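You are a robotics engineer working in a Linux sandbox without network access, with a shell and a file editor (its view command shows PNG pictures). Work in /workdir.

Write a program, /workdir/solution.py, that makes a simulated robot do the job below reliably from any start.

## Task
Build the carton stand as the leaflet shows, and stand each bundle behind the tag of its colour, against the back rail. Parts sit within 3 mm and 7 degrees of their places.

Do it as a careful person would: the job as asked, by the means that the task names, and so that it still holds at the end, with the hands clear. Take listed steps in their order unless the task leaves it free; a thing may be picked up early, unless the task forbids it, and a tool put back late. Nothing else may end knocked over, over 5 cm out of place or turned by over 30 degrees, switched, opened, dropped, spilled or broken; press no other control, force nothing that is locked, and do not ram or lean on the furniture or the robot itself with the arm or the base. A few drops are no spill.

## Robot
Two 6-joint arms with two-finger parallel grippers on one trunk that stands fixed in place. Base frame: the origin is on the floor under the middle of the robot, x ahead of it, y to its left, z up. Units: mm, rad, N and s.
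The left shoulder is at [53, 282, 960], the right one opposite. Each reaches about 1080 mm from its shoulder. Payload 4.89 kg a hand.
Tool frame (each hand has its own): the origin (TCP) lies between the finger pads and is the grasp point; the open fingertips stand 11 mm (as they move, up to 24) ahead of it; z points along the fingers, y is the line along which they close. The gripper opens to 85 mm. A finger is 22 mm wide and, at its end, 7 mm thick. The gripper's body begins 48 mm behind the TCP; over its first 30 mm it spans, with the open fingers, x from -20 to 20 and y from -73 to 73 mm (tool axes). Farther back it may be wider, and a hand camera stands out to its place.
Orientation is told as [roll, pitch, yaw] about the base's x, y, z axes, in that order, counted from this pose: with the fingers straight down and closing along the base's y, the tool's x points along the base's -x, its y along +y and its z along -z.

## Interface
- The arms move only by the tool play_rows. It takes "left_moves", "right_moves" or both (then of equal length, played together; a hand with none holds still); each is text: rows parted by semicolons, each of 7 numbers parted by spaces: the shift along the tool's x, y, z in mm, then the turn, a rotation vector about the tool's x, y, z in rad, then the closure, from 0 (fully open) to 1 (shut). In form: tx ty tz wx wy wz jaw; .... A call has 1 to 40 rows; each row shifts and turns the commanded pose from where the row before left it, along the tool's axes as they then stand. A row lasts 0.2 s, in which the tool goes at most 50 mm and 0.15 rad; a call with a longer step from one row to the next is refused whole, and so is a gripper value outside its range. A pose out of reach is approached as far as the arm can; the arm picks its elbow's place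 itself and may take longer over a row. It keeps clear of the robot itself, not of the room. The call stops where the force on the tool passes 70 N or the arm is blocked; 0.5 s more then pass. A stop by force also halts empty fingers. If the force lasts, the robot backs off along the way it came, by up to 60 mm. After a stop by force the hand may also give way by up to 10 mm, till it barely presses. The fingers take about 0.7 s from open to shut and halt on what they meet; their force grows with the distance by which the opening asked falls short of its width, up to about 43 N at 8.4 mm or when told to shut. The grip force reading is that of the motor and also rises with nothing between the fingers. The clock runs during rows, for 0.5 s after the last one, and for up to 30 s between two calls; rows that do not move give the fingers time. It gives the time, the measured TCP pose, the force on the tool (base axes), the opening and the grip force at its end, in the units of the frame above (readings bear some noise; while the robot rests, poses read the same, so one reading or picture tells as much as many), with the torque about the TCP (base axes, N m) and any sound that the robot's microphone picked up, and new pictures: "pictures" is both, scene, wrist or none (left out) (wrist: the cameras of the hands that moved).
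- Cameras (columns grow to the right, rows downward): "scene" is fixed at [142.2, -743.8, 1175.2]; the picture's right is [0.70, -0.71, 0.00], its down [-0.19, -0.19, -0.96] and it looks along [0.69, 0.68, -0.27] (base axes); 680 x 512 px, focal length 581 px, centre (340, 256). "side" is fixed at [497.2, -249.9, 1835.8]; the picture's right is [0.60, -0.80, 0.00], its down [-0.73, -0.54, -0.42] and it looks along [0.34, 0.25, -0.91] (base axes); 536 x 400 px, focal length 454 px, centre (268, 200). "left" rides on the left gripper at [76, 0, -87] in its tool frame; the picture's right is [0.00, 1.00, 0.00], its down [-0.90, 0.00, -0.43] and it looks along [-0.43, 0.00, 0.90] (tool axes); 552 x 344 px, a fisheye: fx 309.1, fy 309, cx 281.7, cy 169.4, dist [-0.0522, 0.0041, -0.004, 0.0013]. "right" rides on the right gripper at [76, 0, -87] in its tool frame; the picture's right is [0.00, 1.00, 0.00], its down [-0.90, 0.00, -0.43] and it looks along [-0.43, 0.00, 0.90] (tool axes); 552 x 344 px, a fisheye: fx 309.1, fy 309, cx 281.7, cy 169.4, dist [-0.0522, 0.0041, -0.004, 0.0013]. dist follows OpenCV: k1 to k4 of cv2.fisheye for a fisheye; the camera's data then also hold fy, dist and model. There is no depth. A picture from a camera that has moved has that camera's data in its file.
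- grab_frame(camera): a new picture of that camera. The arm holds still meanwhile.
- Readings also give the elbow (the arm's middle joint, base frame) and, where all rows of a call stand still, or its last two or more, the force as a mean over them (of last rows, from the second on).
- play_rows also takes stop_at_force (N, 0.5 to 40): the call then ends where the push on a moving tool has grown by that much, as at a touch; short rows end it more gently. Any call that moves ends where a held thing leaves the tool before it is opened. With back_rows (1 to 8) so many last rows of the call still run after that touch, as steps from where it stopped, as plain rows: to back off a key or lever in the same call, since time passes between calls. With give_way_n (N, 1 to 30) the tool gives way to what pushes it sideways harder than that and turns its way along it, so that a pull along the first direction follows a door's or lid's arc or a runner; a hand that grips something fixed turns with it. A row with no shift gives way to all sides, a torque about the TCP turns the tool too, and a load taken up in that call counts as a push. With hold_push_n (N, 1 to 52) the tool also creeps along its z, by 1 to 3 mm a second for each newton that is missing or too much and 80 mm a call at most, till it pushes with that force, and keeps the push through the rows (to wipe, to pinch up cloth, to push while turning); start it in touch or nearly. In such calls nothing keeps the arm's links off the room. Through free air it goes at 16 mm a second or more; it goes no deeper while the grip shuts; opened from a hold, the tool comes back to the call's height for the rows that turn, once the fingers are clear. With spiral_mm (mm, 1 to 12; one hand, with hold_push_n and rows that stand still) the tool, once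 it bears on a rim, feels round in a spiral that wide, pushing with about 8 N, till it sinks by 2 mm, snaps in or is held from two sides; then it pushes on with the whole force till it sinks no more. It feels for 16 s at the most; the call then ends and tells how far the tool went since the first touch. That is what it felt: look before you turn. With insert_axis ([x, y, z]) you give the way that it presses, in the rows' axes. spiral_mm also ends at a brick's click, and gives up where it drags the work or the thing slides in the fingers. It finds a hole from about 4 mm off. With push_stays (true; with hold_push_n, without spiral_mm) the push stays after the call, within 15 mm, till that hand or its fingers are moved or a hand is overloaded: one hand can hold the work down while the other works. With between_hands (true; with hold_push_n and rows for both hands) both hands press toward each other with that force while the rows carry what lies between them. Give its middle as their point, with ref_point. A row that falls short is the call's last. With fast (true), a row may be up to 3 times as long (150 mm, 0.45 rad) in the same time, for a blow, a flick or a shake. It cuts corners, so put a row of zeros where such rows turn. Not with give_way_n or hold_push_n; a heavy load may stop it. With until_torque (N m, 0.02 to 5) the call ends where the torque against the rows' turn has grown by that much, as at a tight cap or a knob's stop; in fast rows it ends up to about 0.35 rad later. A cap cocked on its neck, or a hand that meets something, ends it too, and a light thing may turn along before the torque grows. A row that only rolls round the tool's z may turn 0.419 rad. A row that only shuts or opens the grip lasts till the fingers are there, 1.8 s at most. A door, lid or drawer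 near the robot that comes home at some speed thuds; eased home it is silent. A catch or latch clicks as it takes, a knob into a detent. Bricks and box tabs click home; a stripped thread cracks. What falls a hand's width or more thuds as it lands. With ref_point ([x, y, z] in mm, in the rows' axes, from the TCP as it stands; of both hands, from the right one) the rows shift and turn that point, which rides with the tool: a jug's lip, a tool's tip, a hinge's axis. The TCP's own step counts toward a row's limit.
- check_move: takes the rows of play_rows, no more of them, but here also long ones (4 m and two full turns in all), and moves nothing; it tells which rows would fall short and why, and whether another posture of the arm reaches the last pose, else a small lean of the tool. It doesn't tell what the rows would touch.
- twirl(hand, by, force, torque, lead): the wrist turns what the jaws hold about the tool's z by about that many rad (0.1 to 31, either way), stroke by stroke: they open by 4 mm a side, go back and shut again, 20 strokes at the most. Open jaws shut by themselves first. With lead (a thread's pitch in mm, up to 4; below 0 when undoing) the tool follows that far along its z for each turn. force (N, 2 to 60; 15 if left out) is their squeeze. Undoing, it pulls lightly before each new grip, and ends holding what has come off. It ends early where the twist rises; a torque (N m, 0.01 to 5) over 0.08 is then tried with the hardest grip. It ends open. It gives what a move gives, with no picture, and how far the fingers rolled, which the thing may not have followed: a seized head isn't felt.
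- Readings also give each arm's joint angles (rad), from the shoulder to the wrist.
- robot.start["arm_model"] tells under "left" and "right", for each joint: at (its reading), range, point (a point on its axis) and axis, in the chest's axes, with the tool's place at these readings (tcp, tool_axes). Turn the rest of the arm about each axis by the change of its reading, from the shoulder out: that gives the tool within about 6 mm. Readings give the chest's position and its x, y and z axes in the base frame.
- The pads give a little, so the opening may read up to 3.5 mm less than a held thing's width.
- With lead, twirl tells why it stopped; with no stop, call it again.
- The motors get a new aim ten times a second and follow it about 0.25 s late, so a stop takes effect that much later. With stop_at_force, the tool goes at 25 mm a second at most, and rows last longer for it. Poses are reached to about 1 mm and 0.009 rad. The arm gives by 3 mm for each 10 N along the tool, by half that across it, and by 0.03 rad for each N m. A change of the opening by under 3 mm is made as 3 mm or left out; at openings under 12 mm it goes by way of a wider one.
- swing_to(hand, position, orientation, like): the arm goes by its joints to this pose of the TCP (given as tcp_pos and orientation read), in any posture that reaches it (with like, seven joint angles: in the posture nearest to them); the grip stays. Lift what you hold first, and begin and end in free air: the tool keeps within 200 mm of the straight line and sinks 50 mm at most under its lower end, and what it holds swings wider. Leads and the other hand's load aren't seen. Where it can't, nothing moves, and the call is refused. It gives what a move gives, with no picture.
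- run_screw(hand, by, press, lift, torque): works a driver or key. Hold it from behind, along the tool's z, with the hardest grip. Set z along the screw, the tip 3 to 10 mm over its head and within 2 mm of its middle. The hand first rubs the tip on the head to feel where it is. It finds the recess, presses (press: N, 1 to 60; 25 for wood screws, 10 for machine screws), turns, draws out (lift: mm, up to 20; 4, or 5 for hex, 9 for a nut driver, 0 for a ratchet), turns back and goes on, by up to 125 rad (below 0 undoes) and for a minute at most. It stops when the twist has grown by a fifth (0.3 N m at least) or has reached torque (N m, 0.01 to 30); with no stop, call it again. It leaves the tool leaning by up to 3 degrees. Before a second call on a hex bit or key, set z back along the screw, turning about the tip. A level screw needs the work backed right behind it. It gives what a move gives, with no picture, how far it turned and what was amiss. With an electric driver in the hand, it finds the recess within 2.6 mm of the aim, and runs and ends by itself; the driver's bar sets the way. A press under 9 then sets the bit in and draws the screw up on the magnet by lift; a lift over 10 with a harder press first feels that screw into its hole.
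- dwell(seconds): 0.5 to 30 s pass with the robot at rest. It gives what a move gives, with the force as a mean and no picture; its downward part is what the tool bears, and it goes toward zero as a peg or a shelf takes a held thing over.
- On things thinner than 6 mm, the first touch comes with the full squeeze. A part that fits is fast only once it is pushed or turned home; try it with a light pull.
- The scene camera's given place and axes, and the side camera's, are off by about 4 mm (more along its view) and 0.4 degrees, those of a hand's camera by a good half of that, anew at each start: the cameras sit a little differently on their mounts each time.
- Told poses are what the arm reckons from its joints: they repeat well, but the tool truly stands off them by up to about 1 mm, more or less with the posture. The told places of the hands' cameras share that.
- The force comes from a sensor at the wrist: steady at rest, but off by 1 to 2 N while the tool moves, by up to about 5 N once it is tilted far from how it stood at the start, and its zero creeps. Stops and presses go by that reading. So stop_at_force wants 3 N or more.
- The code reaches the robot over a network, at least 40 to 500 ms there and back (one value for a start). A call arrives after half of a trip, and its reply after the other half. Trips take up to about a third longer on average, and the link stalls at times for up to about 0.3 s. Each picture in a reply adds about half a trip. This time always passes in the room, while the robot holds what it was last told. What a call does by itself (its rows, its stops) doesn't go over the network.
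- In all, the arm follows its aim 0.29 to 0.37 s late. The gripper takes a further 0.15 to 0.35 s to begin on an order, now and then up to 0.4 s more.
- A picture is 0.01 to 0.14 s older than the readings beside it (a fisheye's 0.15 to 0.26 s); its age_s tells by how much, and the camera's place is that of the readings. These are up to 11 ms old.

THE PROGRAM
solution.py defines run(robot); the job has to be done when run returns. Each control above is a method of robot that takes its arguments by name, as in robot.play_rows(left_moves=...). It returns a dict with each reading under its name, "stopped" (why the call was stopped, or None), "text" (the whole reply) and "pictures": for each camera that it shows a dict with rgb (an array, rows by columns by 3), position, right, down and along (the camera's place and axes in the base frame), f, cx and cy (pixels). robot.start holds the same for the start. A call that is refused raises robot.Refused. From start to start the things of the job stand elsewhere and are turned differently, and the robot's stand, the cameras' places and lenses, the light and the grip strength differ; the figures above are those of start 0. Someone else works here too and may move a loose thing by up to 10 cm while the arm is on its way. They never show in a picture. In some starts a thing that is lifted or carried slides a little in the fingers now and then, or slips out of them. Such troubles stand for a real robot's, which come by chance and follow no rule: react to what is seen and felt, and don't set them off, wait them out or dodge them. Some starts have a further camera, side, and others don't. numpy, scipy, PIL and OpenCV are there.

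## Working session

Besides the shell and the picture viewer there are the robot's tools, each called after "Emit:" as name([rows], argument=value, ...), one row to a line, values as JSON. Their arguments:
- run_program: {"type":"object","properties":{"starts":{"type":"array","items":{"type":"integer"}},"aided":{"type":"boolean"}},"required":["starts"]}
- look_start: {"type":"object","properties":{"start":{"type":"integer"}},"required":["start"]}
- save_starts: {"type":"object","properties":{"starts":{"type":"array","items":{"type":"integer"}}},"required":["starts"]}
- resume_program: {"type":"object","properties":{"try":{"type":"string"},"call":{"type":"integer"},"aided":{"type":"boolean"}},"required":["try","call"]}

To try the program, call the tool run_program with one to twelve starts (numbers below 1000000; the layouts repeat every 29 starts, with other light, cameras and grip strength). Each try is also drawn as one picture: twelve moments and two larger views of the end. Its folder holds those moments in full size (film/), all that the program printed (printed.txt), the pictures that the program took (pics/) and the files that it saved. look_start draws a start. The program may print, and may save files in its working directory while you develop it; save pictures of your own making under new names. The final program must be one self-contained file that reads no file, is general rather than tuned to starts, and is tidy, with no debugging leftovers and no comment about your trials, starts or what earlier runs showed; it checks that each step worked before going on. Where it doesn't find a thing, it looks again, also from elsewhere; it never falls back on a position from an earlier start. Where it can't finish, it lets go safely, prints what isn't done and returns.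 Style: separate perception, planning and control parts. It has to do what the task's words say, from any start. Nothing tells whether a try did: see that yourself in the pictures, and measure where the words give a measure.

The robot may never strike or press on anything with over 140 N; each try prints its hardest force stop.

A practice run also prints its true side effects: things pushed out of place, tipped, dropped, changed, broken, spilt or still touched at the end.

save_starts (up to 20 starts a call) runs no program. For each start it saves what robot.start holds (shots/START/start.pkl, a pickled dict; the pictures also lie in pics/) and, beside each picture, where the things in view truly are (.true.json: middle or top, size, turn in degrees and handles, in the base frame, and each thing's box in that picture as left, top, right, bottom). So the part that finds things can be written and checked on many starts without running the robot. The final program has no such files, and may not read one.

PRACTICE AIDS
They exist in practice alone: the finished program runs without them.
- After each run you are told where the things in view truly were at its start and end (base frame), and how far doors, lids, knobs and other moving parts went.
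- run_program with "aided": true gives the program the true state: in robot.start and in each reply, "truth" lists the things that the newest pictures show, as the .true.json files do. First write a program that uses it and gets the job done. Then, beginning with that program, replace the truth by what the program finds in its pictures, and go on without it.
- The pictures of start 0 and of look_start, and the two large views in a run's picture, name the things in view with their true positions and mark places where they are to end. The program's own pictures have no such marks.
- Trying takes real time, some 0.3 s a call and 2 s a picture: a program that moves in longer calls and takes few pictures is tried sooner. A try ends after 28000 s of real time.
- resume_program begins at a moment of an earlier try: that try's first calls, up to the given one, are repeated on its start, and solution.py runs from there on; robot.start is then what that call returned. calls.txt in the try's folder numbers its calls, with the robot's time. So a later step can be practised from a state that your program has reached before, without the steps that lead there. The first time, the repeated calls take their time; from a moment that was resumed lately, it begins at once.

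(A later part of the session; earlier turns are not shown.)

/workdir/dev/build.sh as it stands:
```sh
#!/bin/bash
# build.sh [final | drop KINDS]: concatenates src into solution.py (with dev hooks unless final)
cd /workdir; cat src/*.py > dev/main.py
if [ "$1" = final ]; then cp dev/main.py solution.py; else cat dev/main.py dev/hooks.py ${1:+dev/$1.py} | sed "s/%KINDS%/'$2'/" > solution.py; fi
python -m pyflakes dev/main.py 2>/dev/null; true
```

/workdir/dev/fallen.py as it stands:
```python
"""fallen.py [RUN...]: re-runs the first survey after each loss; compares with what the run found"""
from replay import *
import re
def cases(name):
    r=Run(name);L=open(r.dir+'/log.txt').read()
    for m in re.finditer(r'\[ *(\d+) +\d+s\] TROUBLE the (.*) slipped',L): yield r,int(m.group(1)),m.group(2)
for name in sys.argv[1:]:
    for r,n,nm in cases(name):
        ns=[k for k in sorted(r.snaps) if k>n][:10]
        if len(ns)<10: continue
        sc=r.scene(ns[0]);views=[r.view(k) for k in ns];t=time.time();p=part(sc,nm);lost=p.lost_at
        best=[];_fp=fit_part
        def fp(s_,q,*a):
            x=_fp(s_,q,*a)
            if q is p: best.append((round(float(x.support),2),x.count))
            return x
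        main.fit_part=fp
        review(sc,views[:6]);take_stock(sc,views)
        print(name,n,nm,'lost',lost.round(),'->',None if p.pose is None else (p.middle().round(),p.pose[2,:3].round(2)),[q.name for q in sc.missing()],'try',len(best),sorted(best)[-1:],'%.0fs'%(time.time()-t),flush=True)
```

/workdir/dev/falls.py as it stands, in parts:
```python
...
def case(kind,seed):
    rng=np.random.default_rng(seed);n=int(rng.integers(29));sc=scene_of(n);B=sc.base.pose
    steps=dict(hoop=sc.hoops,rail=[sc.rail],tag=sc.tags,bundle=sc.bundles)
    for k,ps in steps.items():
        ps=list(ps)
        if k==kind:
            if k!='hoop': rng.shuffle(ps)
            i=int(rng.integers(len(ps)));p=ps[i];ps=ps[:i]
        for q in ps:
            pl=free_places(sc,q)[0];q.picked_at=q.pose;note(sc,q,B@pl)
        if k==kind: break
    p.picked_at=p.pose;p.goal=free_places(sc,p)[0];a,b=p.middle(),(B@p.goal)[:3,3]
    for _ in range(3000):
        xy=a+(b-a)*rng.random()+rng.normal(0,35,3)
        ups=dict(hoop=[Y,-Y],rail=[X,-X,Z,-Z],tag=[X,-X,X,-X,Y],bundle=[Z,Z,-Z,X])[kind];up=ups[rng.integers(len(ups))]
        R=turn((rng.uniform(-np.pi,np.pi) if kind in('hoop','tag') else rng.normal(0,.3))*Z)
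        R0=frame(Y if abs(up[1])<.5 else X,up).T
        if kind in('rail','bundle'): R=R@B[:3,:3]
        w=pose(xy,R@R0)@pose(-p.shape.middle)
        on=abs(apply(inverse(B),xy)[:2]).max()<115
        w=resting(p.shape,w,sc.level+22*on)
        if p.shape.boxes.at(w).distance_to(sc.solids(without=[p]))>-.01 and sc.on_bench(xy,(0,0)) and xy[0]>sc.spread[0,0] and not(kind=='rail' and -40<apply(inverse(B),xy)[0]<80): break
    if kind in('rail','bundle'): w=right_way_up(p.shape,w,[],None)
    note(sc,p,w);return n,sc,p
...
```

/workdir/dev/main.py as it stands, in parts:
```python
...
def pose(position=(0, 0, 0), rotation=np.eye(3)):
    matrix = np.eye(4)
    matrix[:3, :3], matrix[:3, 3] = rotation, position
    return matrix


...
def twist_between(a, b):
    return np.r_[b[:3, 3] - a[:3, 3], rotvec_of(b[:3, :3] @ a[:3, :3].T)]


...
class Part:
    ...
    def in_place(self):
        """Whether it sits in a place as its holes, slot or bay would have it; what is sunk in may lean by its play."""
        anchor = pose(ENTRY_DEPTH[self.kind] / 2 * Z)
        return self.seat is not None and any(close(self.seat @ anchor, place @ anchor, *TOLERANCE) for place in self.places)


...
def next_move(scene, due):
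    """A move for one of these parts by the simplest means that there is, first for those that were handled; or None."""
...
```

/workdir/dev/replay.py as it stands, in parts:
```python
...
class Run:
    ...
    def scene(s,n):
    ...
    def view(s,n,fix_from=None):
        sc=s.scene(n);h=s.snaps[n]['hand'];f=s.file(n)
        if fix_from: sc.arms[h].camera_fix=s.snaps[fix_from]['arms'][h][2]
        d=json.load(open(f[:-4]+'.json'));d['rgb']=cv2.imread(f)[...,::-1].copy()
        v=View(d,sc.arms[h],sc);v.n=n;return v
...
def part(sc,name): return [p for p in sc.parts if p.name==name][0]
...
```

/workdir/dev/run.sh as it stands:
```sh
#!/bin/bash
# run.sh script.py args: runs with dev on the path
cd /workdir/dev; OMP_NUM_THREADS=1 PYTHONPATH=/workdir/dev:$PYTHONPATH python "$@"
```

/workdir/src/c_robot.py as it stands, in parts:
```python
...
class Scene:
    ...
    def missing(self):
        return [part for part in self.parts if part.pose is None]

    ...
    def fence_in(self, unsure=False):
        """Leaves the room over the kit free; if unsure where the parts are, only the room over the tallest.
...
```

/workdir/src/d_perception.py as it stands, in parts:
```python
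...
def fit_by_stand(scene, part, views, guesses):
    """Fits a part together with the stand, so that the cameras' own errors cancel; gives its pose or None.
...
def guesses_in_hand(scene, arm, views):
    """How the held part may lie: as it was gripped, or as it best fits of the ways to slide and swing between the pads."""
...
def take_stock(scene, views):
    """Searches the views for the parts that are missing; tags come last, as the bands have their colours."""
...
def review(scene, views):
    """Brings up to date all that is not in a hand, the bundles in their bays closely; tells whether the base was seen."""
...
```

```bash
cd /workdir/dev; cat > /tmp/r1.py <<'EOF'
from replay import *
r=Run('019_start34')
ns=[k for k in sorted(r.snaps) if 423<=k<=433];print(ns)
t=time.time();sc=r.scene(433);review(sc,[r.view(n) for n in ns[-6:]]);p=part(sc,'red bundle');print('red',None if p.pose is None else p.pose[:3,3],p.in_place(),time.time()-t)
ns=[k for k in sorted(r.snaps) if 24<=k<=35];print(ns)
t=time.time();sc=r.scene(ns[0]);vs=[r.view(n) for n in ns];review(sc,vs);take_stock(sc,vs);print('missing',[p.name for p in sc.missing()],time.time()-t)
for a,b in ((277,278),(310,311)):
    sc=r.scene(b);arm=[x for x in sc.arms.values() if x.held][0];vs=[r.view(a),r.view(b)];t=time.time()
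    w=fit_by_stand(sc,arm.held,vs,guesses_in_hand(sc,arm,vs));print(a,None if w is None else twist_between(arm.held.pose,w).round(2),time.time()-t)
r=Run('019_start36')
ns=[k for k in sorted(r.snaps) if 168<=k<=186];print(ns)
t=time.time();sc=r.scene(ns[0]);vs=[r.view(n) for n in ns];review(sc,vs[:6]);take_stock(sc,vs);print('missing',[p.name for p in sc.missing()],time.time()-t)
p=part(sc,'blue tag');print(p.pose)
if p.pose is not None:
    sc.fence_in();t=time.time();pl=next_move(sc,[p]);print(pl and (type(pl),pl.hand,pl.cost,pl.grip.site[:3,3]),time.time()-t)
EOF
./run.sh /tmp/r1.py
```

```text
[423, 425, 427, 429, 431, 433]
red [ 828.88 -151.12  780.27] False 4.11625075340271
[25, 27, 29, 31, 33, 35]
missing [] 5.356811046600342
277 [ -0.05 -30.16  -5.85  -0.5    0.     0.  ] 0.4950087070465088
310 [ -0.53 -28.05  -8.08  -0.43   0.01   0.  ] 0.653334379196167
[168, 170, 172, 174, 176, 178, 180, 182, 184, 186]
missing [] 5.023924350738525
[[ -1.    -0.    -0.06 702.55]
 [  0.06  -0.01  -1.   567.5 ]
 [  0.    -1.     0.01 765.94]
 [  0.     0.     0.     1.  ]]
(<class 'main.Pick'>, 'left', np.float64(14.837993901815418), array([ 0., -8., 38.])) 0.37825489044189453
```

```bash
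cd /workdir/dev; (./run.sh fallen.py 016_start10 016_start13 017_start16 017_start17 017_start18 017_start19 018_start20 018_start21 > f1.txt 2>&1 &) ; ./run.sh fallen.py 018_start22 018_start23 018_start24 018_start25 019_start2{6,7,8,9} 019_start3{0,1,2,3,4,5,6,7} > f2.txt 2>&1; cat f1.txt f2.txt
```

```text
016_start10 139 back rail lost [670. -21. 800.] -> (array([673., -13., 771.]), array([-0.,  0.,  1.])) [] try 3 [(1.0, 511)] 5s
016_start10 303 blue bundle lost [ 814. -306.  991.] -> (array([ 823., -234.,  812.]), array([0., 0., 1.])) [] try 2 [(1.0, 651)] 7s
016_start10 332 blue bundle lost [ 823. -235.  832.] -> (array([ 822., -235.,  812.]), array([-0., -0.,  1.])) [] try 2 [(0.99, 682)] 7s
016_start13 194 blue tag lost [725. 395. 846.] -> (array([729., 359., 793.]), array([-0.01, -1.  , -0.  ])) [] try 2 [(1.0, 270)] 4s
016_start13 265 orange bundle lost [ 825. -145.  848.] -> (array([ 815., -147.,  820.]), array([0., 0., 1.])) [] try 2 [(0.98, 673)] 10s
017_start16 44 hoop 5 lost [ 874. -199.  845.] -> (array([ 886., -339.,  803.]), array([-0., -0., -1.])) [] try 6 [(0.96, 447)] 6s
017_start17 43 hoop 5 lost [907.  47. 843.] -> (array([909., -35., 782.]), array([ 0., -1., -0.])) [] try 6 [(0.99, 277)] 6s
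017_start17 159 back rail lost [720. -20. 817.] -> (array([721., -16., 771.]), array([ 0., -0.,  1.])) [] try 3 [(1.0, 497)] 6s
017_start17 239 orange tag lost [775. 125. 852.] -> (array([779.,  94., 782.]), array([ 1.,  0., -0.])) [] try 2 [(0.93, 368)] 4s
017_start18 127 hoop 1 lost [869.  64. 845.] -> (array([869., -42., 790.]), array([-0.  , -0.99, -0.13])) [] try 2 [(0.92, 416)] 6s
017_start18 185 back rail lost [ 854. -182.  888.] -> (array([ 931., -183.,  790.]), array([-1., -0., -0.])) [] try 2 [(0.92, 271)] 13s
017_start19 111 hoop 4 lost [856. 311. 846.] -> (array([857., 220., 791.]), array([-0., -1.,  0.])) [] try 2 [(0.97, 472)] 5s
017_start19 160 back rail lost [789. -20. 888.] -> (array([859., -21., 856.]), array([-1.  , -0.  ,  0.01])) [] try 2 [(0.99, 534)] 10s
018_start20 44 hoop 4 lost [805. -29. 844.] -> (array([ 803., -110.,  782.]), array([-0.,  1., -0.])) [] try 6 [(0.98, 351)] 8s
018_start20 164 back rail lost [ 759. -180.  872.] -> (array([ 869., -174.,  793.]), array([-0.,  0.,  1.])) [] try 5 [(1.0, 284)] 9s
018_start20 261 red tag lost [675.   4. 853.] -> (array([661., -15., 778.]), array([ 1., -0., -0.])) [] try 2 [(0.99, 376)] 5s
018_start20 343 green bundle lost [ 790. -334.  982.] -> None ['green bundle'] try 2 [(0.24, 158)] 5s
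018_start21 113 hoop 3 lost [818. 223. 845.] -> (array([813., 126., 790.]), array([-0., -1., -0.])) [] try 2 [(0.96, 472)] 5s
018_start21 161 back rail lost [ 913. -156.  925.] -> (array([ 892., -124.,  789.]), array([-1.,  0., -0.])) [] try 2 [(0.91, 265)] 11s
018_start21 253 orange tag lost [ 696. -108.  852.] -> (array([ 698., -104.,  793.]), array([-0.02, -0.19,  0.98])) [] try 1 [(1.0, 250)] 5s
018_start21 380 green bundle lost [ 800. -292.  983.] -> (array([ 808., -281.,  775.]), array([-0.,  1.,  0.])) [] try 2 [(0.98, 533)] 5s
018_start22 114 hoop 1 lost [911. 224. 828.] -> (array([912., 225., 806.]), array([-0.,  0.,  1.])) [] try 2 [(0.99, 358)] 5s
018_start22 166 back rail lost [ 824. -137.  888.] -> (array([ 854., -140.,  795.]), array([0., 0., 1.])) [] try 3 [(1.0, 464)] 8s
018_start22 261 red tag lost [788.  17. 853.] -> (array([740.,  -7., 762.]), array([ 1., -0., -0.])) [] try 2 [(0.97, 395)] 4s
018_start22 322 orange bundle lost [ 894. -311.  839.] -> (array([ 894., -311.,  820.]), array([-0.,  0.,  1.])) [] try 2 [(0.96, 614)] 9s
018_start23 92 hoop 2 lost [905. 294. 828.] -> (array([905., 294., 806.]), array([ 0., -0.,  1.])) [] try 3 [(0.98, 327)] 5s
018_start23 158 back rail lost [927. -21. 888.] -> (array([972., -25., 795.]), array([-0., -0.,  1.])) [] try 3 [(1.0, 276)] 12s
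018_start24 59 hoop 5 lost [867. 252. 815.] -> (array([868., 253., 805.]), array([ 0., -0.,  1.])) [] try 5 [(0.97, 347)] 8s
018_start24 158 back rail lost [692.  21. 865.] -> (array([698.,  25., 772.]), array([ 0., -0.,  1.])) [] try 5 [(0.98, 544)] 7s
018_start24 219 blue tag lost [732. 389. 800.] -> (array([734., 385., 790.]), array([ 0.02, -0.21,  0.98])) [] try 2 [(0.98, 250)] 5s
018_start24 336 green bundle lost [889.  98. 983.] -> (array([892., 107., 831.]), array([-0., -0.,  1.])) [] try 1 [(1.0, 412)] 7s
018_start25 59 hoop 4 lost [805. 155. 812.] -> (array([805., 154., 804.]), array([0., 0., 1.])) [] try 5 [(0.97, 329)] 7s
018_start25 122 hoop 3 lost [805. 245. 817.] -> (array([806., 244., 804.]), array([ 0., -0.,  1.])) [] try 3 [(0.96, 322)] 5s
018_start25 171 hoop 1 lost [806. 261. 843.] -> (array([807., 167., 789.]), array([ 0., -1., -0.])) [] try 2 [(0.94, 428)] 5s
018_start25 219 back rail lost [620. -71. 862.] -> (array([621., -72., 771.]), array([0., 0., 1.])) [] try 3 [(0.99, 493)] 6s
018_start25 320 red tag lost [676. 232. 791.] -> (array([677., 230., 786.]), array([ 0., -0.,  1.])) [] try 2 [(0.92, 248)] 4s
018_start25 385 red bundle lost [ 775. -378.  852.] -> (array([ 775., -377.,  825.]), array([-0.,  0.,  1.])) [] try 2 [(0.98, 506)] 6s
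019_start28 57 hoop 4 lost [907. 155. 823.] -> (array([907., 155., 805.]), array([ 0., -0.,  1.])) [] try 5 [(0.98, 332)] 7s
019_start28 264 red bundle lost [ 881. -377.  901.] -> (array([ 881., -379.,  826.]), array([ 0., -0.,  1.])) [] try 2 [(0.99, 487)] 7s
019_start29 148 back rail lost [733. -87. 820.] -> (array([735., -99., 772.]), array([ 0., -0.,  1.])) [] try 3 [(1.0, 496)] 6s
019_start29 209 blue tag lost [776. 280. 932.] -> (array([776., 284., 791.]), array([-0.01, -0.22,  0.97])) [] try 2 [(0.99, 240)] 4s
019_start29 306 red bundle lost [ 899. -388.  854.] -> (array([ 900., -388.,  826.]), array([ 0., -0.,  1.])) [] try 2 [(0.99, 581)] 6s
019_start32 92 hoop 3 lost [817. 283. 828.] -> (array([818., 284., 806.]), array([0., 0., 1.])) [] try 3 [(0.97, 320)] 6s
019_start34 130 hoop 2 lost [855. 244. 823.] -> (array([855., 244., 805.]), array([-0.,  0.,  1.])) [] try 3 [(0.97, 326)] 6s
019_start34 245 orange tag lost [725. 103. 817.] -> (array([725.,  98., 788.]), array([0.02, 0.85, 0.53])) [] try 2 [(1.0, 294)] 4s
019_start36 164 blue tag lost [682. 387. 841.] -> (array([701., 543., 766.]), array([ 0.  , -1.  ,  0.01])) [] try 2 [(0.99, 350)] 3s
```

```bash
cd /workdir/dev; (./run.sh fake.py $(seq 0 14) > b1.txt 2>&1 &) ; ./run.sh fake.py $(seq 15 28) > b2.txt 2>&1; sleep 20; cat b1.txt b2.txt
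```

```text
0 True sim 620 calls 199 pics 93 parks 9 cpu 24 slow 3.4 ['PUT  back rail     right lean 14']
1 True sim 612 calls 197 pics 93 parks 10 cpu 24 slow 4.2 []
2 True sim 612 calls 197 pics 93 parks 10 cpu 22 slow 2.7 []
3 True sim 609 calls 196 pics 93 parks 11 cpu 22 slow 2.6 []
4 True sim 625 calls 200 pics 93 parks 11 cpu 22 slow 3.3 ['PUT  back rail     right lean 12']
5 True sim 614 calls 197 pics 93 parks 11 cpu 21 slow 2.3 []
6 True sim 614 calls 196 pics 93 parks 11 cpu 25 slow 4.0 []
7 True sim 583 calls 195 pics 93 parks 8 cpu 22 slow 2.2 []
8 True sim 610 calls 197 pics 93 parks 8 cpu 21 slow 3.5 ['PUT  back rail     right lean 10']
9 True sim 652 calls 198 pics 93 parks 11 cpu 31 slow 4.9 ['wind0']
10 True sim 585 calls 194 pics 93 parks 8 cpu 22 slow 2.0 []
11 True sim 618 calls 198 pics 93 parks 9 cpu 22 slow 3.5 ['PUT  back rail     right9 lean 8']
12 True sim 624 calls 198 pics 93 parks 9 cpu 23 slow 2.6 []
15 True sim 588 calls 194 pics 93 parks 8 cpu 22 slow 1.9 []
16 True sim 644 calls 200 pics 93 parks 11 cpu 22 slow 2.8 []
17 True sim 567 calls 190 pics 93 parks 5 cpu 21 slow 3.7 ['PUT  back rail     left  lean 10']
18 True sim 625 calls 197 pics 93 parks 9 cpu 20 slow 2.7 []
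19 True sim 584 calls 194 pics 93 parks 8 cpu 19 slow 1.5 []
20 True sim 635 calls 201 pics 93 parks 12 cpu 21 slow 3.2 []
21 True sim 612 calls 197 pics 93 parks 10 cpu 24 slow 4.6 []
22 True sim 631 calls 198 pics 93 parks 9 cpu 21 slow 3.5 ['PUT  back rail     right lean 12']
23 True sim 564 calls 190 pics 93 parks 5 cpu 21 slow 3.9 ['PUT  back rail     left  lean 10']
24 True sim 572 calls 193 pics 93 parks 7 cpu 20 slow 1.4 []
25 True sim 613 calls 196 pics 93 parks 11 cpu 25 slow 4.1 []
26 True sim 600 calls 195 pics 93 parks 9 cpu 21 slow 1.7 []
27 True sim 567 calls 190 pics 93 parks 5 cpu 20 slow 3.6 ['PUT  back rail     left  lean 10']
28 True sim 586 calls 193 pics 93 parks 7 cpu 23 slow 3.9 ['PUT  back rail     right lean 12']
```

```bash
cd /workdir/dev; sleep 15; tail -3 b1.txt; sed -i 's/sc.on_bench(xy,(0,0))/(np.clip(xy[:2],*sc.spread)==xy[:2]).all()/' falls.py; (./run.sh falls.py hoop 0 25 > f1.txt 2>&1; ./run.sh falls.py rail 0 15 >> f1.txt 2>&1 ) & ./run.sh falls.py tag 0 25 > f2.txt 2>&1;  ./run.sh falls.py bundle 0 25 >> f2.txt 2>&1; wait; cat f1.txt f2.txt
```

```text
11 True sim 618 calls 198 pics 93 parks 9 cpu 22 slow 3.5 ['PUT  back rail     right9 lean 8']
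12 True sim 624 calls 198 pics 93 parks 9 cpu 23 slow 2.6 []
13 True sim 673 calls 202 pics 93 parks 14 cpu 30 slow 2.1 ['PUT  red tag       right4 lean 8', 'wind1']
hoop {'Pick~ Pass Put': 13, 'Pick~ Put': 12}
10 L 22 back rail seated 6 uv [-51.  -9.   9.] up [-1.  0.  0.] yaw -3 True ['Pick', 'Put', 'Pick', 'Pass', 'Put'] 34s
rail {'Pick Put': 6, 'Pick Pass Put': 8, 'Pick Put Pick Pass Put': 1}
13 L 25 blue tag seated 10 uv [-91.  19.   3.] up [1. 0. 0.] yaw 158 True ['Pick~', 'Pass', 'Put'] 39s
21 L 8 red tag seated 9 uv [-73.  54.   3.] up [1. 0. 0.] yaw 123 True ['Pick~', 'Put', 'Pick~', 'Put'] 38s
22 L 22 green tag seated 10 uv [-58.  76.   3.] up [1. 0. 0.] yaw -60 True ['Pick~', 'Put', 'Pick~', 'Put'] 41s
tag {'Pick Put': 4, 'Pick~ Pass Put': 3, 'Pick~ Put': 16, 'Pick~ Put Pick~ Put': 2}
10 L 22 blue bundle seated 13 uv [ -11. -309.   50.] up [1. 0. 0.] yaw -165 False ['Pick', 'Put', 'Pick', 'Put', 'Pick', 'Put', 'Pick', 'Put', 'Pick'] 36s
14 L 4 green bundle seated 10 uv [  29. -221.   40.] up [1. 0. 0.] yaw -173 False [] 2s
19 L 17 blue bundle seated 11 uv [  34. -350.   33.] up [0. 0. 1.] yaw 174 False [] 1s
bundle {'Pick Put': 19, 'Pick Pass Put': 3, 'FAIL': 3}
```

```bash
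cd /workdir/dev; tail -1 b1.txt; ./build.sh drop none; cp -r ../src ../old/src_020
```

```text
14 True sim 585 calls 194 pics 93 parks 8 cpu 28 slow 2.6 []
```

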